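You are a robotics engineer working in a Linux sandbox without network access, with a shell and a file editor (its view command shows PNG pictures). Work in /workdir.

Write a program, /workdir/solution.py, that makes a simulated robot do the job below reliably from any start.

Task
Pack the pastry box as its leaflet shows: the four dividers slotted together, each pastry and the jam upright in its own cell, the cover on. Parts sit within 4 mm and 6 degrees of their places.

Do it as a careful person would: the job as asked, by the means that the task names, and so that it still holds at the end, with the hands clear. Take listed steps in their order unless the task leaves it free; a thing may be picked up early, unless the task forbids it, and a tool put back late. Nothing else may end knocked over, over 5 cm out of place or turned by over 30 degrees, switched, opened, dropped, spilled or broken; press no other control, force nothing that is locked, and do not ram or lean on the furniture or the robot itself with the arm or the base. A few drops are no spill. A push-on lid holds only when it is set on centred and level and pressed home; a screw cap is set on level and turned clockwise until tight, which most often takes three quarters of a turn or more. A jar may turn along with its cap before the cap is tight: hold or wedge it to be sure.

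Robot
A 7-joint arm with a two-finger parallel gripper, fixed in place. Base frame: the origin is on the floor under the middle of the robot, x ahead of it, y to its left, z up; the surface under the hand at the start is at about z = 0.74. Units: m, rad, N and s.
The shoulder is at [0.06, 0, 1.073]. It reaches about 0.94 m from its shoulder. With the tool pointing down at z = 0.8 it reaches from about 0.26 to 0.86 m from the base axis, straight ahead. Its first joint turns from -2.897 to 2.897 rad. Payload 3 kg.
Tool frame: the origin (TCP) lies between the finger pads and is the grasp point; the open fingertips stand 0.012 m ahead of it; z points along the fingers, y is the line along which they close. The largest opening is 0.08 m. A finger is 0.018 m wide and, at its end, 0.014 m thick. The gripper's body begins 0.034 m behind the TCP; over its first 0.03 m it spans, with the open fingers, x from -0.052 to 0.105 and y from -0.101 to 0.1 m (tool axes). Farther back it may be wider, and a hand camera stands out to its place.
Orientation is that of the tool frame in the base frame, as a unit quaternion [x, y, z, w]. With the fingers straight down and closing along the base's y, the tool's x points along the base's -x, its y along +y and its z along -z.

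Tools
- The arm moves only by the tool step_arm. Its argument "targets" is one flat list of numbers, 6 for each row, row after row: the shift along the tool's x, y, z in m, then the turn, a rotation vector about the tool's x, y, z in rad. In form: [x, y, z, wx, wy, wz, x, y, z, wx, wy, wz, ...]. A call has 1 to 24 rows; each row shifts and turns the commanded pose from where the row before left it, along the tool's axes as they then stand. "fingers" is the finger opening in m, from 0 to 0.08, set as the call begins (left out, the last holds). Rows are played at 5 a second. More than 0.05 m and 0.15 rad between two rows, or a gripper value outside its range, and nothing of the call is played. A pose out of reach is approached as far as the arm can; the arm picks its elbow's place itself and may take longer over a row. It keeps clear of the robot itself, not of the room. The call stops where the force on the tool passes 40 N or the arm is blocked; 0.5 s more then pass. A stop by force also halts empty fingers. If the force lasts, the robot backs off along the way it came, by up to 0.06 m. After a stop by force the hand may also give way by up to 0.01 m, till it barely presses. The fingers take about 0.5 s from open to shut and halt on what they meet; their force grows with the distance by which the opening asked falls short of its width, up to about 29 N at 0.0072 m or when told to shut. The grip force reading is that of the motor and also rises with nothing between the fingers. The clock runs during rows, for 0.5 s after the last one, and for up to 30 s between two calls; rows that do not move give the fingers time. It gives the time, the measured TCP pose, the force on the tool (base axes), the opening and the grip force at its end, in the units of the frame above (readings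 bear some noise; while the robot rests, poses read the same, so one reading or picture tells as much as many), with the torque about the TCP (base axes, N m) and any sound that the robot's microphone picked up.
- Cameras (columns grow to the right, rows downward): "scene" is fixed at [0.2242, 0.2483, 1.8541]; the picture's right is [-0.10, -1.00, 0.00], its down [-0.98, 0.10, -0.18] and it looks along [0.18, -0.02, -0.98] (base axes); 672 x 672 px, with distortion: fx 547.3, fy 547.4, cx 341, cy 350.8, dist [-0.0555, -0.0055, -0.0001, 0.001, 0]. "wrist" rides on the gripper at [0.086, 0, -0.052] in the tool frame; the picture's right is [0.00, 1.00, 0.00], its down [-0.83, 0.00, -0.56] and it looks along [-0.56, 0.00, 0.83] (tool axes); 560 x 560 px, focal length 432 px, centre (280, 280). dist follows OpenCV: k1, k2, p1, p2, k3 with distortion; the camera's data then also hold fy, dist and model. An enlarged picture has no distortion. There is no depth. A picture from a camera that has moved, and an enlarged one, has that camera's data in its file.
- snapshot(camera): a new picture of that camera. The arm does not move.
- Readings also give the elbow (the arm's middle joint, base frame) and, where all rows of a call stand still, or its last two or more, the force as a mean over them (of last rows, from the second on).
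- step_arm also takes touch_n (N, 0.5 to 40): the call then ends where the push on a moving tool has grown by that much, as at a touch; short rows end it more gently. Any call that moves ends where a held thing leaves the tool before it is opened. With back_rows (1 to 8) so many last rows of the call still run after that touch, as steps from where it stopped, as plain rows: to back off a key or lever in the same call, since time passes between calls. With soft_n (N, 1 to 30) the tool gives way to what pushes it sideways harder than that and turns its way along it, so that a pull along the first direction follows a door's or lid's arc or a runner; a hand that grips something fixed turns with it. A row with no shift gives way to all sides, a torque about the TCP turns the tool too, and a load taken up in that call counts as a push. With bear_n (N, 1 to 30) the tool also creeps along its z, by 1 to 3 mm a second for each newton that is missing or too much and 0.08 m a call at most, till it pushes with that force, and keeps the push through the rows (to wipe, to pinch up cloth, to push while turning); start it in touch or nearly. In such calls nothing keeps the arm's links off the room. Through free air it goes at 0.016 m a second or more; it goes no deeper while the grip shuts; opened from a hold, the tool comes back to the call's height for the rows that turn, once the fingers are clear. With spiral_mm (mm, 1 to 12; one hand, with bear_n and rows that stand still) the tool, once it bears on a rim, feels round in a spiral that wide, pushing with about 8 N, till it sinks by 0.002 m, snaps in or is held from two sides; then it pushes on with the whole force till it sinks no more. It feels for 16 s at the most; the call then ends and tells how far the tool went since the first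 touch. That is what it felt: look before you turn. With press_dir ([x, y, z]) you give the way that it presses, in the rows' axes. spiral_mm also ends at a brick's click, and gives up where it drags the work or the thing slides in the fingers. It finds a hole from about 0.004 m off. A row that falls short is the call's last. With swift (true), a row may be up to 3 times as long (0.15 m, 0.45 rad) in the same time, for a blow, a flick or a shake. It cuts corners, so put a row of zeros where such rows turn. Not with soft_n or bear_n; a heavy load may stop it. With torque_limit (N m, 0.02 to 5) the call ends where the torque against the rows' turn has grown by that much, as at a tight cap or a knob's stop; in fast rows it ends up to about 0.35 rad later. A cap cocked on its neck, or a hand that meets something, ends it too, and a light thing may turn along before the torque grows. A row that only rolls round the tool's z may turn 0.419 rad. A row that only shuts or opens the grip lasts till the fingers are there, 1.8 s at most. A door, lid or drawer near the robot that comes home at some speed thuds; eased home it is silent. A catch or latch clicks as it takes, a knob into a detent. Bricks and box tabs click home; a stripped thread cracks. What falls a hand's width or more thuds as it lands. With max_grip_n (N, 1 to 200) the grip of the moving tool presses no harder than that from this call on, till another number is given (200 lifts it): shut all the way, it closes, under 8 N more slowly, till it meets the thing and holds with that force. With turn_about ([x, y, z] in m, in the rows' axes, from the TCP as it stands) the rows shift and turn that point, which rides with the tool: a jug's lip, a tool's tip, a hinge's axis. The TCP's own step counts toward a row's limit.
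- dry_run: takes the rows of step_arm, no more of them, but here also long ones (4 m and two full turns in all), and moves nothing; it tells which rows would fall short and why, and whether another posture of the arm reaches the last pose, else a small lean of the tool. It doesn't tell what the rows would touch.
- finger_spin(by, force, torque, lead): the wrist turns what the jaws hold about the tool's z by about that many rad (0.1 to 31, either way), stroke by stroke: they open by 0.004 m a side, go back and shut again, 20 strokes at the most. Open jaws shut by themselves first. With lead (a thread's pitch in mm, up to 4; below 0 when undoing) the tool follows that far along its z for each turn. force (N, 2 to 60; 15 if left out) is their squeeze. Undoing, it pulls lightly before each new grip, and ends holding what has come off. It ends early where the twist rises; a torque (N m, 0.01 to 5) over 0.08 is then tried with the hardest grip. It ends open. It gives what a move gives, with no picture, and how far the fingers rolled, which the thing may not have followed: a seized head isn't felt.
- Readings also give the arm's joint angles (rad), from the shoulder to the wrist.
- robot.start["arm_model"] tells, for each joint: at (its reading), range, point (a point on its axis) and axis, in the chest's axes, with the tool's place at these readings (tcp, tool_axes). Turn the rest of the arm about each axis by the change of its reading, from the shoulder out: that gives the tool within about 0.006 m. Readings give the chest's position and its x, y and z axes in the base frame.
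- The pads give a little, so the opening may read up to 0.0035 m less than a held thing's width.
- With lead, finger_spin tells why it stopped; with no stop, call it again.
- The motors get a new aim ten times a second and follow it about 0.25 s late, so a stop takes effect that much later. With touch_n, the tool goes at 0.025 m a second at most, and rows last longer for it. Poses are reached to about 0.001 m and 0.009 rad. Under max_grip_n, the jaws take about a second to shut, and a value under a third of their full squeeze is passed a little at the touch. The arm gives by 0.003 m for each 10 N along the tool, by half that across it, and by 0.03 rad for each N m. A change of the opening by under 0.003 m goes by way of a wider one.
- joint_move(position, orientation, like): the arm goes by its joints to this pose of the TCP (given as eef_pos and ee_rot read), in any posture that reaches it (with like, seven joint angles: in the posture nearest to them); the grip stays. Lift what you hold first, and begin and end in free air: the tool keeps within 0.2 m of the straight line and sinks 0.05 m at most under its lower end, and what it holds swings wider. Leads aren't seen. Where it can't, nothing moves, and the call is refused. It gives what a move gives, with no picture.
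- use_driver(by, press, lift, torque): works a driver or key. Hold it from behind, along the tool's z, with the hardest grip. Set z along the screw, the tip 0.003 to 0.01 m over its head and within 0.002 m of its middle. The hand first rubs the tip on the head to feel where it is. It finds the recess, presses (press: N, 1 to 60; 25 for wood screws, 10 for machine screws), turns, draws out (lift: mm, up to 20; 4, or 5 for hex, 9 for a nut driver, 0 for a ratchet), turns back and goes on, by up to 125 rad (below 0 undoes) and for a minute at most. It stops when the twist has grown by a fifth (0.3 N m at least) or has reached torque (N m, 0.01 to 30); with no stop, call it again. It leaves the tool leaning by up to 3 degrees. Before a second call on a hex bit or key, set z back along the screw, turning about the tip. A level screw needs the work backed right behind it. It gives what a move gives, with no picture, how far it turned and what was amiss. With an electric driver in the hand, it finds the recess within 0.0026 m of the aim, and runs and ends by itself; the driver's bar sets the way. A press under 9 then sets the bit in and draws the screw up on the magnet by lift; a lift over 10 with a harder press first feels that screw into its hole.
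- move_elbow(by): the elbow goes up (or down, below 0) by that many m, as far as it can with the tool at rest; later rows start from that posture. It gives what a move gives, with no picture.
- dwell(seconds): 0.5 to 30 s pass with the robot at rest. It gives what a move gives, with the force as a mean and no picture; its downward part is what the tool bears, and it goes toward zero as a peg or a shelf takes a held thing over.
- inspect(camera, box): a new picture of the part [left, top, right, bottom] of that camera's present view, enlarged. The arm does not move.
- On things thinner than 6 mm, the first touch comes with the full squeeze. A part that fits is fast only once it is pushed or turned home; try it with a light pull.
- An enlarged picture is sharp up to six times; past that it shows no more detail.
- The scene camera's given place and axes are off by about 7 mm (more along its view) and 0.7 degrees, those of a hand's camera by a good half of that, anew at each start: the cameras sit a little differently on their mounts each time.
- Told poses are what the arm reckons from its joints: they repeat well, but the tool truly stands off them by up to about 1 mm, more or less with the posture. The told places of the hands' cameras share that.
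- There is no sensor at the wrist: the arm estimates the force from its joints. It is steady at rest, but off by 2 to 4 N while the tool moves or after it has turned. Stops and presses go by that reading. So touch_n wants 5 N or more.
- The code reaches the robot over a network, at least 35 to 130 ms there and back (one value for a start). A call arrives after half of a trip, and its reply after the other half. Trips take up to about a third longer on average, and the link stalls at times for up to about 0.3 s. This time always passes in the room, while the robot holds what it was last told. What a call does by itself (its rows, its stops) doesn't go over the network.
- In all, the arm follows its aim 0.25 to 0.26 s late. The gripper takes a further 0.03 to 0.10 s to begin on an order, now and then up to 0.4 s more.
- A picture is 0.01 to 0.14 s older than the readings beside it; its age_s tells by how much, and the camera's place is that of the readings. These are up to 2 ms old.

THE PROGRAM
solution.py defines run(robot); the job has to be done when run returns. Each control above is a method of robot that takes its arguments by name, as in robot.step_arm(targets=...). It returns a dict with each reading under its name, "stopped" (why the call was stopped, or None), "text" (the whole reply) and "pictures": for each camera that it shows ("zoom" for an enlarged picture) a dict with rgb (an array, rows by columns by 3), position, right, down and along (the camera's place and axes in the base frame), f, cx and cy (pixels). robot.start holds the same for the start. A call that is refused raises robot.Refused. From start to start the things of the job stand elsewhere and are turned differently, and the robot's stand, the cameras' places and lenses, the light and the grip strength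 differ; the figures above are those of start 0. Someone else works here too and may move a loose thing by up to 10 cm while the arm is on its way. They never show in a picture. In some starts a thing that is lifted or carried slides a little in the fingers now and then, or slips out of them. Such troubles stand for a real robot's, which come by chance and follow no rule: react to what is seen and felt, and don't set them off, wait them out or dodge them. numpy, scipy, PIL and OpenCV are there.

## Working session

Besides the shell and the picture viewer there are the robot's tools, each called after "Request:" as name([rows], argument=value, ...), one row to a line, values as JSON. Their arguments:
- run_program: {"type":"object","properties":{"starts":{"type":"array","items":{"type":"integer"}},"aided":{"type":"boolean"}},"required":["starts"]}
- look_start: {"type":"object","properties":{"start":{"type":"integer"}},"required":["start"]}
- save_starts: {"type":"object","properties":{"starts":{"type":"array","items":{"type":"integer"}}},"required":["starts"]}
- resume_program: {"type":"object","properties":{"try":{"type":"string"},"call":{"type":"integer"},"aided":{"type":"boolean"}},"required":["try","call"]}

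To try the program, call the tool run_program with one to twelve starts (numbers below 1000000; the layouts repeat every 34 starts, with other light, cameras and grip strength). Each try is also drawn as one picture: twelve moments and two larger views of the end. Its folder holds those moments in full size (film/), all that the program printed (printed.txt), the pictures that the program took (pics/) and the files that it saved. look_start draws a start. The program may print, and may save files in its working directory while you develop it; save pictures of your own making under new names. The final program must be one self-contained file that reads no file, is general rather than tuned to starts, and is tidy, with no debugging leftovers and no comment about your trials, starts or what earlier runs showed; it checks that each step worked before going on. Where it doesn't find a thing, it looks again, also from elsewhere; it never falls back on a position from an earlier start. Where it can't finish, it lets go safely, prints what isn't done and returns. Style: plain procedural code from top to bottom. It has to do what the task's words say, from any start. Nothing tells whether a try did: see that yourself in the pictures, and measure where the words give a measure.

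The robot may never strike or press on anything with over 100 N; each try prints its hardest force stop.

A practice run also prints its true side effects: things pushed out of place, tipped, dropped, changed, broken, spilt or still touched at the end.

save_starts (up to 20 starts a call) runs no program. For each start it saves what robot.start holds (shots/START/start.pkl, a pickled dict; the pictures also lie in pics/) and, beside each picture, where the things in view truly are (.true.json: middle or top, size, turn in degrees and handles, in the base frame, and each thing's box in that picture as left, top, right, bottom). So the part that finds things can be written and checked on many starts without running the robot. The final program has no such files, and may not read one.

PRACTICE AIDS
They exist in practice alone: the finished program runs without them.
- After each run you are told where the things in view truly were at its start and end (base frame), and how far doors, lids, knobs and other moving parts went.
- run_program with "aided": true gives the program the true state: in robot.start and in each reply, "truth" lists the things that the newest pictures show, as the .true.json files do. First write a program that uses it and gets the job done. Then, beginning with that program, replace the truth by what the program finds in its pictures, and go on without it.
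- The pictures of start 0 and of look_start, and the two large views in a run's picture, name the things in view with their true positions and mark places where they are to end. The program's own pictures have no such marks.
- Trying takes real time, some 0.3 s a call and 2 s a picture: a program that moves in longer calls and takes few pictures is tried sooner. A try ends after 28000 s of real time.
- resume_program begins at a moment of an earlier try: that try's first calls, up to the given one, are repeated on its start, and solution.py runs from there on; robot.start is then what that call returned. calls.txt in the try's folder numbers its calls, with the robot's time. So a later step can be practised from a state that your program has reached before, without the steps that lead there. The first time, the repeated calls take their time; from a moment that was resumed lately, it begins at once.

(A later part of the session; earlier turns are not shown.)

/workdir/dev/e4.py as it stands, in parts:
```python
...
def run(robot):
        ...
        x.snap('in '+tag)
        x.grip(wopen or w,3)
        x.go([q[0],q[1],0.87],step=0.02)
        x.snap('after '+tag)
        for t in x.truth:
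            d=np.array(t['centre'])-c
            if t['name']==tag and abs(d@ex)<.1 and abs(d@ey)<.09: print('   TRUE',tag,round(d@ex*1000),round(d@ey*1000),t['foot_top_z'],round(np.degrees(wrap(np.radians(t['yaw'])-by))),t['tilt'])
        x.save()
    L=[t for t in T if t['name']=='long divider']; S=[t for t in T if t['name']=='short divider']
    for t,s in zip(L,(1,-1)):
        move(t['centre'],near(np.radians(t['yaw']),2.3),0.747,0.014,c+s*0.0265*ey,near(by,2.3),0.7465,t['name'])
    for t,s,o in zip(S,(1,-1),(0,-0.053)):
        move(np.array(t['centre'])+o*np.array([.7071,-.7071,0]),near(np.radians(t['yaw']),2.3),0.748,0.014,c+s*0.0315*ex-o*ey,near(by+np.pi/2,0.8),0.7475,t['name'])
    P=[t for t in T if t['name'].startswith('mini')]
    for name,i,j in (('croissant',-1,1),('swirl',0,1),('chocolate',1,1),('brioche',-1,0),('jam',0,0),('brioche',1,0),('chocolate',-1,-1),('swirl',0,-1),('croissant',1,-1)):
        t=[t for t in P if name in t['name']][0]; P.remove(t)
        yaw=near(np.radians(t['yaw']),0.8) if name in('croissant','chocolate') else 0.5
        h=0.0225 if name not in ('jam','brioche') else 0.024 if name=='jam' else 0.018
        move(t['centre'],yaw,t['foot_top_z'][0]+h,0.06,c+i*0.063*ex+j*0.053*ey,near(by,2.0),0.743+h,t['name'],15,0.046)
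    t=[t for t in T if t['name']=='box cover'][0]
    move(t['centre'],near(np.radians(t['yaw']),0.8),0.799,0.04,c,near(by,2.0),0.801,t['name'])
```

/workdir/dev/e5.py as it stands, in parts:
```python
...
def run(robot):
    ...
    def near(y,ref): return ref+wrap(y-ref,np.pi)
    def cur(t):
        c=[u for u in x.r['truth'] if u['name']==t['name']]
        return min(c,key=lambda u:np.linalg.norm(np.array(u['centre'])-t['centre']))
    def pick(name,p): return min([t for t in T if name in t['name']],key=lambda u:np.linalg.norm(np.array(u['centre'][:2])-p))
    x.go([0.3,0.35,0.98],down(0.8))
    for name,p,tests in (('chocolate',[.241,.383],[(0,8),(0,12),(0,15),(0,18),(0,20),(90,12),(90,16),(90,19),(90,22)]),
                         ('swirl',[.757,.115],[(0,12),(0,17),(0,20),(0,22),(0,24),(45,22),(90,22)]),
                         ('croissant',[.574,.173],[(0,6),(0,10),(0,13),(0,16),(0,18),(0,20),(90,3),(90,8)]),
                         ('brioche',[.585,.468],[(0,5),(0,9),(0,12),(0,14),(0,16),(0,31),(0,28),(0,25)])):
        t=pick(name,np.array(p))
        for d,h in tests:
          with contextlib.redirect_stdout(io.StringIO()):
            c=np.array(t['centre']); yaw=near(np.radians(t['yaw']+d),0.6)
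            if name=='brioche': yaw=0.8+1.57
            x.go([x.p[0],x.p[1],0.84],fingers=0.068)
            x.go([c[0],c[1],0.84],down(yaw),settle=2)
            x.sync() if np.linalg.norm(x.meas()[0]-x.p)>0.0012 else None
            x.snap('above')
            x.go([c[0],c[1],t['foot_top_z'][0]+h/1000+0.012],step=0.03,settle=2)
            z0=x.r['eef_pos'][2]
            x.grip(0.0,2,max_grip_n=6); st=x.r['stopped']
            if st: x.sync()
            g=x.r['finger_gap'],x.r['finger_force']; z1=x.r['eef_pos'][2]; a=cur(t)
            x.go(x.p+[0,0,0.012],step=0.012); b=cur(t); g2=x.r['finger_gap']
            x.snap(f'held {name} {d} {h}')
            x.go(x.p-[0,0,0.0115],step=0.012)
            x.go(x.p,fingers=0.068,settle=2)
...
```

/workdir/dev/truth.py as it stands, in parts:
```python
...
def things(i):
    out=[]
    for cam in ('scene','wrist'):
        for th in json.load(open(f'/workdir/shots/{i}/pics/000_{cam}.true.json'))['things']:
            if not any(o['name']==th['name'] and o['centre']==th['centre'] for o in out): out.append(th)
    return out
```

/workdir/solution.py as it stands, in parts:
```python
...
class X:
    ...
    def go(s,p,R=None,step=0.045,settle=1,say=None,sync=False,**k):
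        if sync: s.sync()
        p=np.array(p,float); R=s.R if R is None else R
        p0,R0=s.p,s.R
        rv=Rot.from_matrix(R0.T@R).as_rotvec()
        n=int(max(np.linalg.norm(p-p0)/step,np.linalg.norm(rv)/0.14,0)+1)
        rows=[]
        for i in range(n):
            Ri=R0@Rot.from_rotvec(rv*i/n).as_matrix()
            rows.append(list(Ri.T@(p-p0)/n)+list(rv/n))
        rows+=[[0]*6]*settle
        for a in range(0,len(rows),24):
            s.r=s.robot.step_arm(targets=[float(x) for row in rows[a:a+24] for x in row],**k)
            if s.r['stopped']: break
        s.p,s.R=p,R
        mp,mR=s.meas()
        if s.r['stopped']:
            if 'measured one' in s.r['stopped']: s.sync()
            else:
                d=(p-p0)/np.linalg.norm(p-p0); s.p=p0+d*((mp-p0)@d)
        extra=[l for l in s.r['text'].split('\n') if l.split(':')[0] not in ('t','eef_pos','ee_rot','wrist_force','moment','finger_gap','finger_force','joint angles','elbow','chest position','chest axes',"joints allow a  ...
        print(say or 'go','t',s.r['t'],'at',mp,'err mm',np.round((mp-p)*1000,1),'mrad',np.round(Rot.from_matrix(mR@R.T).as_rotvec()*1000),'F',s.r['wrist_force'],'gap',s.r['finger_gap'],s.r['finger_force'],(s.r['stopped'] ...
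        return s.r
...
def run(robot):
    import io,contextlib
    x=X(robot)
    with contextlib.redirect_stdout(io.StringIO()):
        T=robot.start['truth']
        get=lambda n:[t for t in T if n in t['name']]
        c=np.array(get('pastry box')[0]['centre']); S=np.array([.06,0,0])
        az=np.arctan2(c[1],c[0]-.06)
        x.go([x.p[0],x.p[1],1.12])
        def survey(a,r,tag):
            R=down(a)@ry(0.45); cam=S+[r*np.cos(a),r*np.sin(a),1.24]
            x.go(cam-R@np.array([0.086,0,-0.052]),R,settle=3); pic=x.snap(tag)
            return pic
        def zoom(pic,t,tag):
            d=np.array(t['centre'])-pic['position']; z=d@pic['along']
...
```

View /workdir/view/a.png

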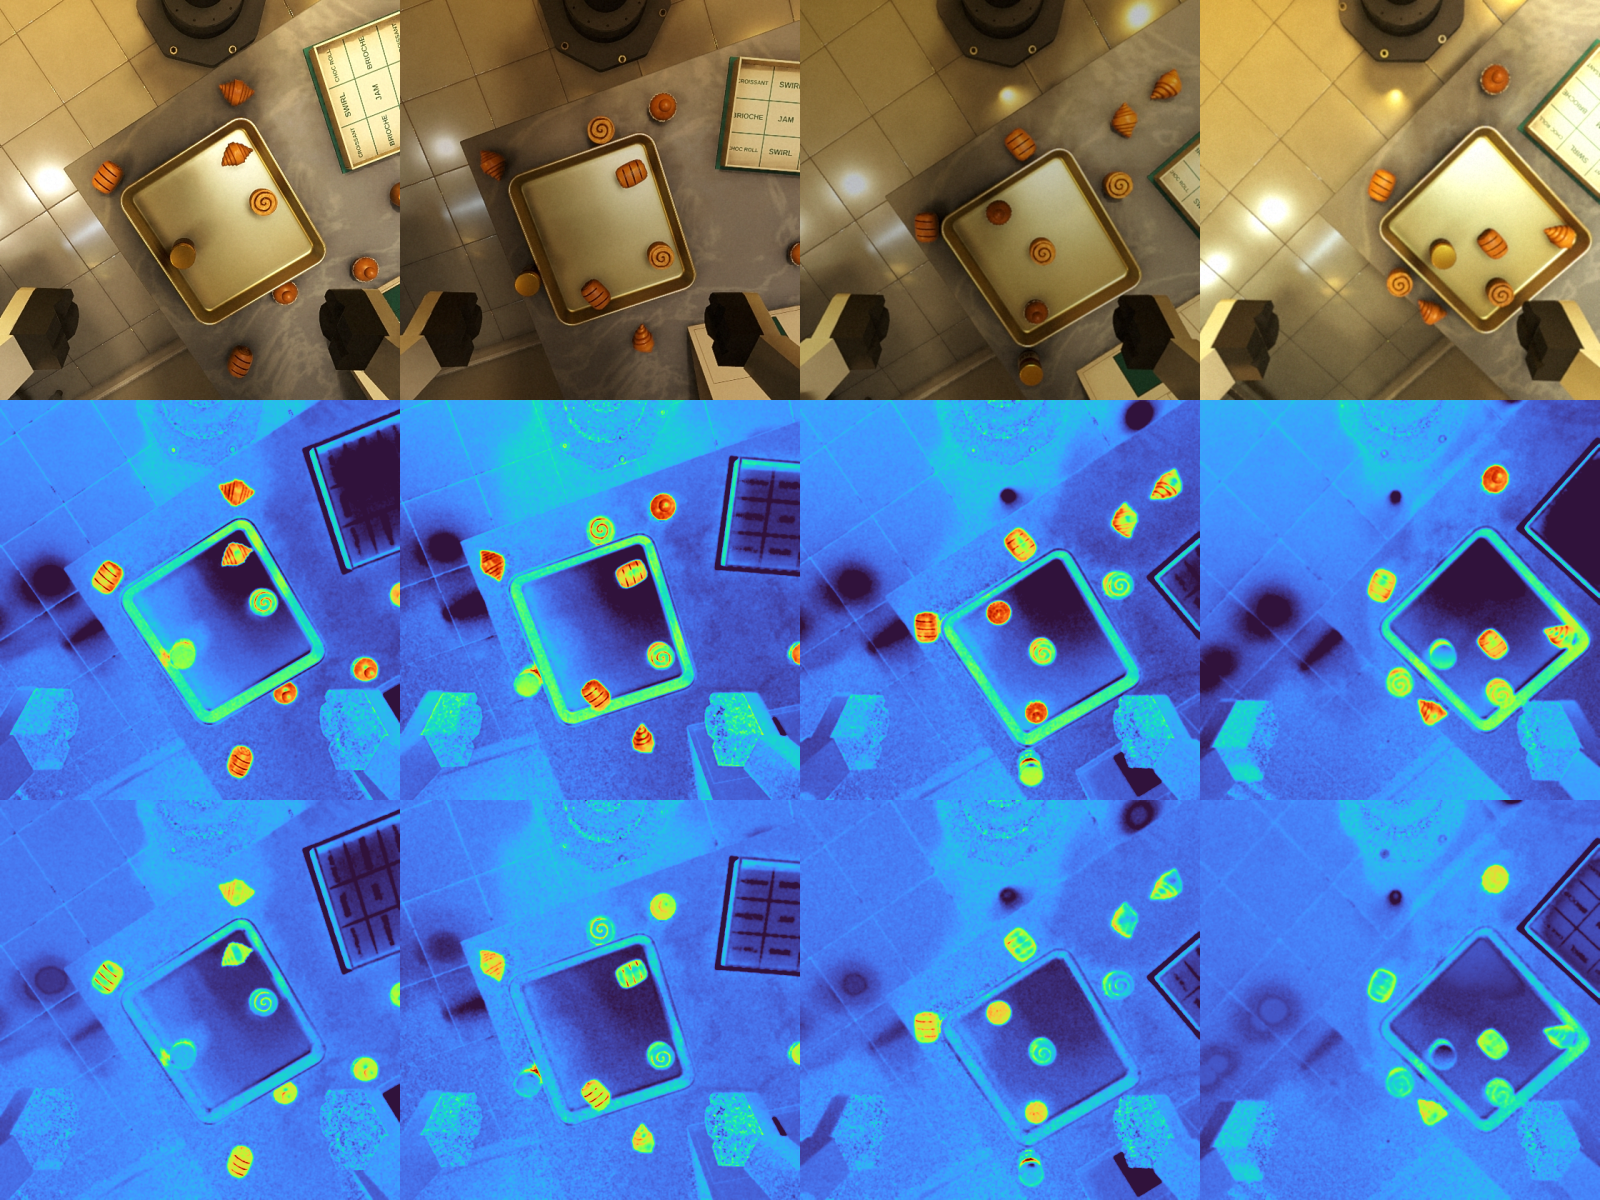

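```bash
cd /workdir; mkdir -p src
cat > src/p1_geometry.py <<'EOF'
"""Packs the pastry box: long dividers, short dividers, three rows of pastries, cover.

Everything is found with the hand camera, by fitting models of the things to the edges in its
pictures. Lengths are in metres, but the models' tables are written in millimetres.
"""
import itertools
from types import SimpleNamespace

import cv2
import numpy as np
from scipy import fft, ndimage
from scipy.spatial.transform import Rotation

MM = 0.001
X, Y, Z = np.eye(3)


# ---------------------------------------------------------------- geometry

def turn(vector):
    return Rotation.from_rotvec(vector).as_matrix()


def turn_of(axes):
    return Rotation.from_matrix(axes).as_rotvec()


def pose(place=(0, 0, 0), axes=np.eye(3)):
    matrix = np.eye(4)
    matrix[:3, :3], matrix[:3, 3] = axes, place
    return matrix


def inverse(frame):
    return pose(-frame[:3, :3].T @ frame[:3, 3], frame[:3, :3].T)


def apply(frame, points):
    return np.asarray(points) @ frame[:3, :3].T + frame[:3, 3]


def shifted(frame, shift):
    return pose(frame[:3, 3] + shift, frame[:3, :3])


def unit(vectors):
    return vectors / np.maximum(np.linalg.norm(vectors, axis=-1, keepdims=True), 1e-12)


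def wrap(angle, period=2 * np.pi):
    return (angle + period / 2) % period - period / 2


def bearing(vector):
    return np.arctan2(vector[1], vector[0])


def level(angle):
    return np.array([np.cos(angle), np.sin(angle), 0.0])


def apart(a, b):
    """Distance and angle between two poses."""
    return np.linalg.norm(a[:3, 3] - b[:3, 3]), np.linalg.norm(turn_of(a[:3, :3].T @ b[:3, :3]))


def spread(a, b):
    """Distance between two poses as seen from above."""
    return np.linalg.norm(a[:2, 3] - b[:2, 3])


def swing(a, b):
    """The shortest turn that takes direction a to direction b."""
    axis = np.cross(a, b)
    return turn(unit(axis) * np.arctan2(np.linalg.norm(axis), a @ b))


EOF
cat > src/p2_models.py <<'EOF'
# ---------------------------------------------------------------- models of the things

# How brightness, redness and yellowness change across an edge, from the thing outward:
# three weights for the signed changes, three for changes either way.
GREEN, BRIGHT, DARK, BAKED, PLAIN = range(5)
CONTRASTS = np.array([[0.2, 1.0, 0.0, 0.0, 0.0, 0.0],
                      [-1.0, 0.0, 0.0, 0.0, 0.0, 0.0],
                      [1.0, 0.0, 0.0, 0.0, 0.0, 0.0],
                      [0.0, -1.0, -0.15, 0.3, 0.0, 0.0],
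                      [0.0, 0.0, 0.0, 0.8, 0.8, 0.1]], np.float32)
IS_GREEN, IS_BROWN, IS_PALE = range(3)

FLOOR = 3 * MM
RIM = 25 * MM
CELL = np.array([63, 53, 0]) * MM
DIVIDERS = ("long divider", "short divider")
PASTRIES = ("croissant", "swirl", "chocolate roll", "brioche", "jam")
ROWS = (("croissant", "swirl", "chocolate roll"),
        ("brioche", "jam", "brioche"),
        ("chocolate roll", "swirl", "croissant"))


def edge(a, b, out, contrast, step=7):
    """Rows of (point, tangent, outward direction, contrast) along a straight edge."""
    a, b = np.array(a, float), np.array(b, float)
    count = max(1, round(np.linalg.norm(b - a) / step))
    return [np.r_[(a + (b - a) * (i + 0.5) / count) * MM, unit(b - a), out, contrast]
            for i in range(count)]


def outline(x, y, z, contrast, corner=0, side=1, step=7):
    """The four edges of a level rectangle with these half sizes."""
    rows = []
    for s in (-1, 1):
        rows += edge((s * x, corner - y, z), (s * x, y - corner, z), side * s * X, contrast, step)
        rows += edge((corner - x, s * y, z), (x - corner, s * y, z), side * s * Y, contrast, step)
    return rows


def curve(points, contrast, side=1):
    """Edge rows along a chain of points; outward is to its right, seen from above."""
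    points = np.array(points, float)
    return [edge(a, b, side * unit(np.cross(b - a, Z)), contrast, 1e3)[0]
            for a, b in zip(points, points[1:])]


def ring(radius, z, count=32):
    return [radius * level(a) + z * Z for a in np.linspace(0, 2 * np.pi, count + 1)]


def slice_across(x, middle, width, height):
    """A cross section of a rolled pastry: round above, flattened below."""
    angles = np.linspace(0, 2 * np.pi, 24, endpoint=False)
    rise = np.where(np.sin(angles) > 0, 0.62, 0.48) * np.sin(angles)
    return np.c_[np.full(24, x), middle + width * np.cos(angles), height * np.maximum(0.38 + rise, 0)]


def patch(xs, ys, z, colour, weight):
    """Rows of (point, colour, weight) over an area that has this colour, or lacks it."""
    return [(x * MM, y * MM, z * MM, colour, weight / (len(xs) * len(ys))) for x in xs for y in ys]


def model(blocks, edges=(), patches=(), lumps=(), rests=(np.eye(4),), period=np.pi, slack=0.4):
    """Blocks (middle, half size) fill a thing's room; lumps are convex pieces of its outline."""
    blocks = np.array(blocks, float) * MM
    return SimpleNamespace(blocks=blocks, edges=np.array(edges).reshape(-1, 10),
                           patches=np.array(patches).reshape(-1, 5),
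                           lumps=[(np.vstack(points) * MM, contrast) for points, contrast in lumps],
                           rests=rests, period=period, slack=slack * MM,
                           size=np.max(np.abs(blocks[:, :2]) + blocks[:, 3:5]))


def box_model():
    edges = outline(96, 81, 24.5, BRIGHT, 3) + outline(93, 78, 24.5, BRIGHT, 3, -1)
    edges += outline(102, 87, 1.8, GREEN, 3)
    blocks = [(0, 0, 1, 102, 87, 1)]
    for s in (-1, 1):
        blocks += [(s * 94.5, 0, 12.2, 1.5, 81, 12.2), (0, s * 79.5, 12.2, 96, 1.5, 12.2)]
        for e in (-1, 1):
            edges += edge((s * 31.5 + e * 0.8, -76, 3), (s * 31.5 + e * 0.8, 76, 3), e * X, DARK)
            edges += edge((-90, s * 26.5 + e * 0.8, 3), (90, s * 26.5 + e * 0.8, 3), e * Y, DARK)
    patches = patch((-63, 0, 63), (-67, -39, -13, 13, 39, 67), 3, IS_PALE, 0.3)
    return model(blocks, edges, patches)


def cover_model():
    edges = outline(100, 85, 53, GREEN, 3) + outline(100, 85, 0, GREEN, 3, step=14)
    edges += outline(91, 76, 53, BRIGHT, 10) + outline(89, 74, 53, BRIGHT, 10, -1)
    for x, y in itertools.product((-100, 100), (-85, 85)):
        edges += edge((x, y, 3), (x, y, 50), (x / 100, y / 85, 0), GREEN)
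    patches = patch((-75, -45, 45, 75), (-62, -15, 15, 62), 53, IS_GREEN, 0.6)
    return model([(0, 0, 26.5, 100, 85, 26.5), (0, 0, 65.5, 35, 2.5, 12.5)], edges, patches)


def pan_model():
    edges = outline(122, 135, 23.5, PLAIN, 25) + outline(118, 131, 24, BRIGHT, 25, -1)
    edges += outline(105, 118, 2, PLAIN, 20, step=14)
    blocks = []
    for s in (-1, 1):
        blocks += [(s * 119.5, 0, 23, 2.5, 120, 2), (0, s * 132.5, 23, 107, 2.5, 2),
                   (s * 115, 0, 17, 3, 122, 4), (0, s * 128, 17, 109, 3, 4),
                   (s * 110, 0, 7, 4, 120, 7), (0, s * 123, 7, 107, 4, 7)]
        blocks += [(s * 111.5, e * 124.5, 18, 5.5, 5.5, 7) for e in (-1, 1)]
    return model(blocks, edges, slack=0.8)


def rack_model():
    edges, blocks = [], [(0, 0, 1, 64, 60, 1)]
    for s in (-1, 1):
        edges += edge((-52, s * 60, 2), (52, s * 60, 2), s * Y, BAKED)
        for low, high in ((-60, -47.5), (-42.5, -17.5), (-12.5, 12.5), (17.5, 42.5), (47.5, 60)):
            blocks.append((s * 58, (low + high) / 2, 6, 6, (high - low) / 2, 6))
            edges += edge((s * 64, low, 12), (s * 64, high, 12), s * X, PLAIN, 5)
            edges += edge((s * 52, low, 12), (s * 52, high, 12), -s * X, PLAIN, 5)
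            edges += edge((s * 52, low, 12), (s * 64, low, 12), -Y, PLAIN)
            edges += edge((s * 52, high, 12), (s * 64, high, 12), Y, PLAIN)
    patches = patch((-58, -20, 20, 58), (-54, -30, 0, 30, 54), 2, IS_BROWN, 0.7)
    patches += patch((-40, 0, 40), (-68, 68), 2, IS_BROWN, -0.2)
    patches += patch((-73, 73), (-30, 0, 30), 2, IS_BROWN, -0.2)
    return model(blocks, edges, patches, slack=0.6)


def leaflet_model():
    """The board's own frame: the middle of its foot, with y running up its face."""
    edges = edge((-205, 0, 0), (205, 0, 0), -Y, BRIGHT)
    for s in (-1, 1):
        edges += edge((s * 210, 5, 0), (s * 210, 290, 0), s * X, BRIGHT)
    patches = patch((-190, -160, -20, 20, 170, 190), (15, 30), 0, IS_PALE, 0.3)
    patches += patch((-115, -100, -85, 80, 100, 120), (35, 50), 0, IS_GREEN, 0.6)
    patches += patch((-180, -20, 20, 180), (35, 50), 0, IS_GREEN, -0.6)
    return model([(0, 155, -12, 210, 155, 12)], edges, patches,
                 rests=[pose(axes=turn(np.radians(60) * X))], period=2 * np.pi, slack=0.8)


def divider_model(half, slot, slotted):
    """Its frame is at its middle, upright as in the box; slotted is +1 for slots that open upward."""
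    edges = []
    for s, e in itertools.product((-1, 1), (-1, 1)):
        spans = [(3 - half, half - 3)]
        if e == slotted:
            spans = [(3 - half, -slot - 4), (4 - slot, slot - 4), (slot + 4, half - 3)]
        for low, high in spans:
            edges += edge((low, s * 1.5, e * 10), (high, s * 1.5, e * 10), s * Y + e * Z, PLAIN)
        edges += edge((e * half, s * 1.5, -6), (e * half, s * 1.5, 9), e * X + s * Y, PLAIN, 3)
        for side in (-1, 1):
            x = e * slot + side * 2
            edges += edge((x, s * 1.5, slotted), (x, s * 1.5, slotted * 7), s * Y - side * X, PLAIN, 3)
    for e in (-1, 1):
        edges += 3 * edge((e * half, -1.5, 10), (e * half, 1.5, 10), e * X + Z, PLAIN)
        if slotted > 0:
            for side in (-1, 1):
                x = e * slot + side * 4.5
                edges += 2 * edge((x, -1.5, 10), (x, 1.5, 10), Z - side * X, PLAIN)
    patches = patch(np.linspace(3 - half, half - 3, 16), [0], 9, IS_BROWN, 0.6)
    patches += patch((-half - 12, -half - 6, half + 6, half + 12), [0], 9, IS_BROWN, -0.15)
    rests = [pose(10 * MM * Z), pose(1.5 * MM * Z, turn(np.pi / 2 * X)), pose(10 * MM * Z, turn(np.pi * X))]
    return model([(0, 0, 0, half, 1.5, 10)], edges, patches, rests=rests)


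def resting(lumps, *turns):
    """The poses in which these lumps lie on a level surface after each of the turns."""
    points = np.vstack([np.vstack(points) for points, _ in lumps]) * MM
    middle = np.array([0, 0, points[:, 2].max() / 2])
    rests = []
    for vector in [np.zeros(3), *turns]:
        axes = turn(vector)
        rests.append(pose(np.r_[-(axes @ middle)[:2], -(points @ axes[2]).min()], axes))
    return rests


def croissant_model():
    bands = ((0, 6.5, 0, 18.7), (6.5, 11.5, 0.5, 15.4), (11.5, 16, 1.4, 12.3),
             (16, 20, 3.1, 9.3), (20, 24, 5, 6.2), (24, 27.3, 7, 3.3))
    lumps, edges = [], []
    for (near, far, middle, width), s in itertools.product(bands, (-1, 1)):
        lumps.append(([slice_across(s * x, middle, width, 1.71 * width) for x in (near, far)], BAKED))
        if 0 < near < 20:
            edges += curve(slice_across(s * near, middle, width + 0.6, 1.71 * width + 0.6)[1:12], PLAIN)
    blocks = [(0, 0, 12, 7, 17, 12), (0, 0, 15, 7, 10, 15), (0, 1, 9, 16, 11, 9), (0, 5, 4, 25, 5, 4)]
    return model(blocks, edges, lumps=lumps, rests=resting(lumps, np.pi * Y, -1.9 * X, 1.9 * X),
                 period=2 * np.pi, slack=0.9)


def roll_model():
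    sections = ((0, 1), (10, 0.99), (17, 0.94), (21, 0.85), (23.7, 0.62))
    lumps = [([slice_across(s * x, 0, 18.8 * k, 31 * k) + 13 * (1 - k) * Z
               for x, k in sections for s in (-1, 1)], BAKED)]
    edges = []
    for x, side in itertools.product((-11.7, 0, 11.7), (-1, 1)):
        stripe = slice_across(x + side * 1.0, 0, 19.1, 31.3)[3:10]
        edges += 2 * curve(stripe + 0.1 * stripe[:, 1:2] * X, DARK, -side)
    blocks = [(0, 0, 11, 22, 16.5, 11), (0, 0, 14.5, 20, 9, 14.5)]
    return model(blocks, edges, lumps=lumps, rests=resting(lumps, np.pi * X, np.pi / 2 * Y, np.pi / 2 * X),
                 slack=0.9)


def round_blocks(radius, low, high):
    return [(0, 0, (low + high) / 2, radius * a, radius * b, (high - low) / 2)
            for a, b in ((0.9, 0.44), (0.71, 0.71), (0.44, 0.9))]


def swirl_model():
    lumps = [([ring(r, z) for r, z in ((19, 0), (20.7, 5), (21, 15), (20.3, 26.5), (18, 29))], BAKED)]
    return model(round_blocks(21, 0, 28), lumps=lumps, rests=resting(lumps, np.pi * X, np.pi / 2 * Y),
                 period=0, slack=0.9)


def brioche_model():
    body = ((16.5, 0), (20.2, 13), (19.6, 17), (17, 21.5), (12.5, 25), (7, 27))
    knob = [ring(9.1 * np.cos(a), 30.8 + 8.2 * np.sin(a), 20) for a in np.linspace(-0.8, 1.4, 7)]
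    lumps = [([ring(r, z) for r, z in body], BAKED), (knob, BAKED)]
    edges = curve(ring(19.8, 14.5, 24), BAKED)
    return model(round_blocks(20, 0, 17) + round_blocks(9, 17, 37), edges, lumps=lumps,
                 rests=resting(lumps, 2.2 * Y), period=0, slack=0.9)


def jam_model():
    lumps = [([ring(19, 0), ring(20, 2), ring(20, 30)], PLAIN),
             ([ring(19.5, 33), ring(19.5, 41), ring(18.6, 42)], PLAIN)]
    edges = curve(ring(19, 41.9, 24), PLAIN) + curve(ring(19.6, 33, 24), PLAIN)
    return model(round_blocks(20, 0, 41.5), edges, lumps=lumps,
                 rests=resting(lumps, np.pi * X, np.pi / 2 * Y), period=0, slack=0.7)


MODELS = {"box": box_model(), "cover": cover_model(), "pan": pan_model(), "rack": rack_model(),
          "leaflet": leaflet_model(),
          "long divider": divider_model(92, 31.5, 1), "short divider": divider_model(77, 26.5, -1),
          "croissant": croissant_model(), "chocolate roll": roll_model(), "swirl": swirl_model(),
          "brioche": brioche_model(), "jam": jam_model()}


def new_thing(kind, where):
    return SimpleNamespace(kind=kind, pose=where, match=0.0, seen=0.0)


def finger_blocks(gap):
    blocks = []
    for s in (-1, 1):
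        blocks += [(0, s * (gap / 2 + 7 * MM), 1.5 * MM, 9 * MM, 7 * MM, 10.5 * MM),
                   (0, s * (gap / 2 + 12 * MM), -13 * MM, 10 * MM, 8 * MM, 5 * MM),
                   (0, s * (gap / 2 + 17 * MM), -29 * MM, 10.5 * MM, 9.5 * MM, 11 * MM)]
    return np.array(blocks)


EOF
cat > src/p3_vision.py <<'EOF'
# ---------------------------------------------------------------- fitting models to pictures

MOUNT = pose((0.0864, 0, -0.0519), turn(-0.597 * Y) @ turn(np.pi / 2 * Z))
SLIDING = np.eye(6)[[0, 1, 5]]
FREE = np.eye(6)


def new_view(picture, tcp, gap):
    """A hand-camera picture with the tool pose at which it was taken."""
    told = Rotation.from_matrix(np.array([picture[k] for k in ("right", "down", "along")]).T).as_matrix()
    light = cv2.GaussianBlur(picture["rgb"].astype(np.float32), (0, 0), 0.6) + 8
    red, green, blue = np.log(light).transpose(2, 0, 1)
    return SimpleNamespace(tool=pose(tcp, told @ MOUNT[:3, :3].T), gap=gap, f=picture["f"],
                           centre=np.array([picture["cx"], picture["cy"]]) - 0.5,
                           maps=np.dstack([(red + green) / 2, red - green, green - blue]))


def eye(job, view):
    return view.tool @ job.mount


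def project(job, view, points):
    local = apply(inverse(eye(job, view)), points)
    return view.f * local[..., :2] / np.maximum(local[..., 2:], 1e-4) + view.centre


def sample(view, pixels):
    pixels = np.clip(pixels, -1, 2000).astype(np.float32)
    return cv2.remap(view.maps, pixels[..., 0], pixels[..., 1], cv2.INTER_LINEAR,
                     borderMode=cv2.BORDER_REPLICATE)


def behind(frame, blocks, points, camera):
    """Which points have one of these blocks between them and the camera."""
    start = apply(inverse(frame), points)[:, None] - blocks[:, :3]
    ray = (apply(inverse(frame), camera) - blocks[:, :3]) - start
    ray[np.abs(ray) < 1e-9] = 1e-9
    a, b = (-blocks[:, 3:] - start) / ray, (blocks[:, 3:] - start) / ray
    return (np.maximum(np.minimum(a, b).max(2), 0) < np.minimum(np.maximum(a, b).min(2), 1)).any(1)


def grown(blocks, by):
    return blocks + np.r_[0, 0, 0, by, by, by]


def in_sight(job, view, points, thing=None):
    """Which points are in the picture and not hidden by the fingers or by other known things."""
    camera = eye(job, view)[:3, 3]
    pixels = project(job, view, points)
    clear = ((pixels > 4) & (pixels < np.array(view.maps.shape[1::-1]) - 5)).all(1)
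    if clear.any():
        clear &= ~behind(view.tool, grown(finger_blocks(view.gap), job.doubt), points, camera)
        for other in job.things:
            if other is not thing and (np.linalg.norm(points[:, :2] - other.pose[:2, 3], axis=1).min()
                                       < 1.5 * MODELS[other.kind].size + 0.08):
                clear &= ~behind(other.pose, grown(MODELS[other.kind].blocks, -0.2 * MM), points, camera)
    return clear


def contours(job, thing, view):
    """The outlines of the thing's lumps in a view, as pixel polygons with their points in space."""
    found = []
    for points, contrast in MODELS[thing.kind].lumps:
        points = apply(thing.pose, points)
        pixels = project(job, view, points).astype(np.float32)
        order = cv2.convexHull(pixels, returnPoints=False)[:, 0]
        found.append((pixels[order], points[order], contrast))
    return found


def visible_edges(job, thing, view):
    """Edge rows of the thing, in the base frame, that the thing itself does not hide."""
    shape, camera = MODELS[thing.kind], eye(job, view)[:3, 3]
    rows = shape.edges.copy()
    rows[:, :3] = apply(thing.pose, rows[:, :3])
    rows[:, 3:9] = (rows[:, 3:9].reshape(-1, 3) @ thing.pose[:3, :3].T).reshape(-1, 6)
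    rows = [rows[~behind(thing.pose, grown(shape.blocks, -0.3 * MM), rows[:, :3], camera)]]
    lumps = contours(job, thing, view)
    for polygon, points, contrast in lumps:
        loop = np.vstack([points, points[:1]])
        run = np.r_[0, np.cumsum(np.linalg.norm(np.cross(np.diff(loop, axis=0), unit(points - camera)), axis=1))]
        at = np.arange(0, run[-1], 2 * MM)
        spots, ahead, back = (np.c_[tuple(np.interp((at + d) % run[-1], run, loop[:, k]) for k in range(3))]
                              for d in (0, 0.5 * MM, -0.5 * MM))
        tangent = unit(ahead - back)
        out = unit(np.cross(tangent, spots - camera))
        out *= np.sign(np.sum(out * (spots - points.mean(0)), axis=1, keepdims=True))
        beside = project(job, view, spots + 0.7 * MM * out)
        free = [not any(other is not polygon and cv2.pointPolygonTest(other, tuple(p), False) > 0
                        for other, _, _ in lumps) for p in beside]
        rows.append(np.c_[spots, tangent, out, np.full(len(at), contrast)][free])
    return np.vstack(rows)


def probe(job, thing, views, reach):
    """Looks across every visible edge of the thing for how strong an edge lies at each offset."""
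    offsets = np.linspace(-reach, reach, 41)
    parts, total = [], 0
    for number, view in enumerate(views):
        rows = visible_edges(job, thing, view)
        total += len(rows)
        rays = rows[:, :3] - eye(job, view)[:3, 3]
        across = np.cross(rows[:, 3:6], unit(rays))
        keep = in_sight(job, view, rows[:, :3], thing) & (np.linalg.norm(across, axis=1) > 0.25)
        if not keep.any():
            continue
        rows, across = rows[keep], unit(across[keep])
        across *= np.where(np.sum(across * rows[:, 6:9], axis=1, keepdims=True) < 0, -1, 1)
        grain = np.linalg.norm(rays[keep], axis=1) / view.f
        here = project(job, view, rows[:, :3])
        normal = (project(job, view, rows[:, :3] + MM * across) - here) / MM
        along = (project(job, view, rows[:, :3] + MM * rows[:, 3:6]) - here) * 0.7
        half = np.maximum(grain, max(reach / 16, MODELS[thing.kind].slack / 2))[:, None]
        change = 0
        for side, slide in itertools.product((-1, 1), (-1, 0, 1)):
            pixels = (here + slide * along)[:, None] + (offsets + side * half)[..., None] * normal[:, None]
            change = change + side * sample(view, pixels) / 3
        weights = CONTRASTS[rows[:, 9].astype(int)][:, None]
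        strength = np.sum(np.dstack([change, np.abs(change)]) * weights, axis=2)
        parts.append((rows[:, :3], across, np.maximum(strength, 0), grain, np.full(len(rows), number)))
    if not parts:
        return None
    points, across, strength, grain, source = (np.concatenate(p) for p in zip(*parts))
    return SimpleNamespace(points=points, across=across, strength=strength, offsets=offsets, source=source,
                           noise=np.hypot(0.7 * grain, MODELS[thing.kind].slack), share=len(points) / total)


def peaks(found):
    """Offset and strength of the best edge near each probed point."""
    offsets, strength = found.offsets, found.strength
    best = np.argmax((strength * (1 - 0.6 * (offsets / offsets[-1]) ** 2))[:, 1:-1], axis=1) + 1
    near = np.abs(np.arange(len(offsets)) - best[:, None]) <= 4
    top = strength[np.arange(len(best)), best]
    mass = near * np.maximum(strength - 0.7 * top[:, None], 0) + 1e-9
    return mass @ offsets / mass.sum(1), top


def solve(slopes, found, stiffness):
    """Robust least squares for the steps that bring the probed points onto their edges."""
    offset, strength = peaks(found)
    step = np.zeros(slopes.shape[1])
    for scale in (3, 1.5, 1, 1, 1):
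        miss = (offset - slopes @ step) / found.noise
        weight = strength ** 2 / (strength ** 2 + 0.01) / (1 + (miss / scale) ** 2) ** 2 / found.noise ** 2
        step = np.linalg.solve(slopes.T @ (slopes * weight[:, None]) + np.diag(stiffness),
                               slopes.T @ (weight * offset))
    return step


def vote(slopes, found):
    """The step, out of a grid of them, that puts the most points on an edge."""
    count, reach = slopes.shape[1], found.offsets[-1]
    ticks = {1: 33, 2: 25, 3: 13, 4: 7}.get(count, 5)
    steps = np.array(list(itertools.product(np.linspace(-1, 1, ticks), repeat=count))) * 0.75 * reach
    worth = ndimage.maximum_filter1d(found.strength / (found.strength + 0.15), 2 * (12 // ticks) + 1, axis=1)
    worth = ndimage.gaussian_filter1d(worth, 1.0, axis=1)
    pick = np.arange(0, len(worth), 1 + len(worth) // 700)
    index = np.clip(np.rint(steps @ slopes[pick].T * (20 / reach) + 20).astype(int), 0, 40)
    return steps[np.argmax(worth[pick, index].mean(1) - 0.01 * np.sum((steps / reach) ** 2, axis=1))]


def slopes_of(found, origin):
    return np.c_[found.across, np.cross(found.points - origin, found.across)]


def moved(frame, twist, origin):
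    axes = turn(twist[3:])
    return pose(origin + twist[:3] + axes @ (frame[:3, 3] - origin), axes @ frame[:3, :3])


def fit(job, thing, views, reach=4 * MM, ways=SLIDING, origin=None):
    """Moves the thing, in the given ways, onto the pictures' edges; notes how well it matches."""
    shape = MODELS[thing.kind]
    if not shape.period and thing.pose[2, 2] ** 2 > 0.99 and ways is SLIDING:
        ways = ways[:2]
    ways = ways * np.repeat([1, 1 / shape.size], 3)
    thing.match = thing.seen = 0.0
    fine = 2
    while fine >= 0:
        least = max(1.5 * MM, 2.5 * shape.slack)
        found = probe(job, thing, views, max(reach, least))
        if found is None or len(found.points) < 10:
            return thing
        centre = thing.pose[:3, 3] if origin is None else origin
        slopes = slopes_of(found, centre) @ ways.T
        if reach > least:
            thing.pose = moved(thing.pose, vote(slopes, found) @ ways, centre)
            reach *= 0.45
        else:
            if fine and len(ways):
                step = solve(slopes, found, np.full(len(ways), MM ** -2))
                thing.pose = moved(thing.pose, step @ ways, centre)
            fine -= 1
    offset, strength = peaks(found)
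    thing.match = np.mean(np.minimum(strength / 0.12, 1) * np.exp(-0.5 * (offset / found.noise) ** 2))
    thing.seen = found.share
    return thing


def calibrate(job, box, views):
    """Finds how the camera sits on its mount, and the counter's height, from views of the box."""
    for view in views:
        twin = fit(job, new_thing("box", box.pose), [view], 14 * MM)
        view.guess = twin.pose if twin.match > 0.2 else None
    views = [view for view in views if view.guess is not None]
    for reach in (3, 3, 2, 1.5, 1.5):
        slopes, parts = [], []
        for view in views:
            start = view.guess if view.guess is not None else box.pose
            found = probe(job, new_thing("box", start), [view], reach * MM)
            view.guess = None
            lag = np.sum((apply(box.pose @ inverse(start), found.points) - found.points) * found.across, axis=1)
            camera = eye(job, view)
            own = slopes_of(found, camera[:3, 3]).reshape(-1, 3) @ camera[:3, :3]
            slopes.append(np.c_[slopes_of(found, box.pose[:3, 3])[:, [0, 1, 2, 5]], -own.reshape(-1, 6)])
            offset, strength = peaks(found)
            parts.append((offset - lag, strength, found.noise))
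        step = solve(np.vstack(slopes), *(np.concatenate(p) for p in zip(*parts)), np.full(10, 1e4))
        box.pose = moved(box.pose, np.r_[step[:3], 0, 0, step[3]], box.pose[:3, 3])
        job.mount = job.mount @ pose(step[4:7], turn(step[7:]))
    return [fit(job, new_thing("box", box.pose), [view], 0, FREE[:0]).match for view in views]


EOF
python3 - <<'EOF'
s=open('/workdir/src/p3_vision.py').read()
s=s.replace('''def solve(slopes, found, stiffness):
    """Robust least squares for the steps that bring the probed points onto their edges."""
    offset, strength = peaks(found)
    step = np.zeros(slopes.shape[1])
    for scale in (3, 1.5, 1, 1, 1):
        miss = (offset - slopes @ step) / found.noise
        weight = strength ** 2 / (strength ** 2 + 0.01) / (1 + (miss / scale) ** 2) ** 2 / found.noise ** 2
''','''def solve(slopes, offset, strength, noise, stiffness):
    """Robust least squares for the steps that bring the probed points onto their edges."""
    step = np.zeros(slopes.shape[1])
    for scale in (20, 6, 3, 1.5, 1, 1):
        miss = (offset - slopes @ step) / noise
        weight = strength ** 2 / (strength ** 2 + 0.01) / (1 + (miss / scale) ** 2) ** 2 / noise ** 2
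''').replace("solve(slopes, found, np.full","solve(slopes, *peaks(found), found.noise, np.full")
open('/workdir/src/p3_vision.py','w').write(s)
EOF
cat > dev/lab.py <<'EOF'
import glob, pickle, sys, time, os
for _f in sorted(glob.glob('/workdir/src/p*.py')): exec(compile(open(_f).read(),_f,'exec'))
np.set_printoptions(precision=4,suppress=True,linewidth=200)
NAMES={'pastry box':'box','box cover':'cover','pastry pan':'pan','leaflet':'leaflet','long divider':'long divider','short divider':'short divider','mini chocolate roll':'chocolate roll','mini cinnamon swirl':'swirl','mini croissant':'croissant','mini brioche':'brioche','mini jam pot':'jam'}
def true_things(truth):
    out=[]
    for t in truth:
        k=NAMES.get(t['name'])
        if not k: continue
        c=np.array(t['centre']); R=turn(np.radians(t['yaw'])*Z)
        if k in DIVIDERS:
            P=pose(c,R@turn(np.pi/2*X) if 45<t['tilt']<135 else R)
        elif k=='leaflet': P=pose([c[0],c[1],.74]-R[:,1]*.0965,R)@MODELS[k].rests[0]
        else: P=pose([c[0],c[1],t['foot_top_z'][0]],R)
        out.append(new_thing(k,P))
    return out
def load(path):
    L=pickle.load(open(path,'rb')); V=[]; T=[]
    for l in L:
        for t in l['truth'] or []:
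            if not any(t['name']==u['name'] and np.linalg.norm(np.array(t['centre'])-u['centre'])<.003 for u in T): T.append(t)
        if l['tag']=='scene' or l['pic']['position'][2]>1.35: continue
        v=new_view(l['pic'],l['pose'][0],l['gap']); v.tag=l['tag']; v.rgb=l['pic']['rgb']; V.append(v)
    job=SimpleNamespace(mount=MOUNT.copy(),things=[],doubt=.004,table=.74,neutral=0.18)
    return job,V,true_things(T)
def calibrated(path):
    job,V,T=load(path); box=[t for t in T if t.kind=='box'][0]; b=new_thing('box',box.pose.copy())
    job.q=calibrate(job,b,[v for v in V if v.tag=='cal']); job.doubt=.001; job.table=b.pose[2,3]; job.box=b
    return job,V,T
def draw(job,view,things,scale=1,crop=None,size=None,base=None):
    im=(view.rgb if base is None else base)[:,:,::-1].copy(); o=np.zeros(2)
    if crop is not None:
        c=project(job,view,crop[0][None])[0]; r=crop[1]*view.f/np.linalg.norm(crop[0]-eye(job,view)[:3,3]); scale=size/(2*r); o=c-r
        im=cv2.warpAffine(im,np.array([[scale,0,-o[0]*scale],[0,scale,-o[1]*scale]]),(size,size),flags=cv2.INTER_CUBIC)
    elif scale!=1: im=cv2.warpAffine(im,np.array([[scale,0,0],[0,scale,0.]]),(int(560*scale),)*2,flags=cv2.INTER_LINEAR)
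    for t in things:
        rows=visible_edges(job,t,view); ok=in_sight(job,view,rows[:,:3],t)
        for p in (project(job,view,rows[ok,:3])-o)*scale: cv2.circle(im,tuple(np.int32(p*8)),8,(255,255,0),-1,cv2.LINE_AA,3)
    return im
def sheet(path,ims,cols):
    ims=list(ims)
    while len(ims)%cols: ims.append(np.zeros_like(ims[0]))
    cv2.imwrite(path,np.vstack([np.hstack(ims[i:i+cols]) for i in range(0,len(ims),cols)]))
def label(im,s):
    cv2.putText(im,s,(3,13),0,0.45,(255,255,255),1,cv2.LINE_AA); return im
def err(t,u):
    per=MODELS[t.kind].period
    return np.round(np.r_[(t.pose[:3,3]-u.pose[:3,3])*1000,np.degrees(wrap(bearing(t.pose[:3,0])-bearing(u.pose[:3,0]),per)) if per else 0],1)
EOF
cat > /tmp/t.py <<'EOF'
exec(open('dev/lab.py').read())
ims=[]
for s in (23,26,14,24,12,25):
    t0=time.time(); job,V,T=calibrated(f'runs/009_start{s}/log.pkl')
    d=inverse(MOUNT)@job.mount
    print(s,'%.1fs'%(time.time()-t0),np.round(job.q,2),err(job.box,[t for t in T if t.kind=='box'][0]),d[:3,3]*1000,np.degrees(turn_of(d[:3,:3])))
    if s in (26,25):
        g=lambda k:[t for t in T if t.kind==k]
        sd=g('short divider'); c=sd[0].pose[:3,3]+(sd[0].pose[:3,3]-sd[1].pose[:3,3])/2
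        T.append(new_thing('rack',pose([c[0],c[1],.74],sd[0].pose[:3,:3])))
        job.things=T
        ims.append(draw(job,[v for v in V if v.tag=='rack'][0 if s==26 else 1],T,crop=(c,.12),size=600))
        ims.append(draw(job,[v for v in V if v.tag=='cover'][0],T,crop=(g('cover')[0].pose[:3,3]+.05*Z,.14),size=600))
        ims.append(draw(job,[v for v in V if v.tag=='survey'][2 if s==26 else 1],T,600/560))
sheet('view/a.png',ims,3)
EOF
python3 /tmp/t.py
```

```text
23 0.6s [0.98 0.99 0.96 0.91 0.91 0.96] [-0.6 -0.9 -1.6 -0.4] [1.4878 2.6163 2.3158] [ 0.0656 -0.1395  0.4047]
26 0.6s [0.96 0.94 0.94 0.96 0.99 0.96] [0.1 0.  0.6 0.4] [ 1.4848 -0.529  -7.2114] [ 0.0985  0.4375 -0.1641]
14 0.5s [0.97 0.93 0.95 0.9  0.98 0.94] [-0.2 -0.3  0.4  0.5] [-7.655   1.9909  7.4078] [-0.098  -0.0413 -0.5326]
24 0.5s [0.87 0.92 0.87 0.84 0.69 0.85] [-0.2 -1.  -0.   0.7] [-3.5069 -0.4092  0.7205] [-0.1949  0.7075 -0.6875]
12 0.5s [0.97 0.91 0.9  0.91 0.98 0.94] [-0.2 -0.4 -0.2 -0.1] [-2.7319  0.7304  0.5391] [ 0.0372  0.0665 -0.0093]
25 0.5s [0.92 0.93 0.87 0.89 0.94 0.94] [-0.5  0.5 -0.4  0.2] [-2.5242 -1.5738 -5.6015] [-0.1295  0.7166 -0.3438]
```

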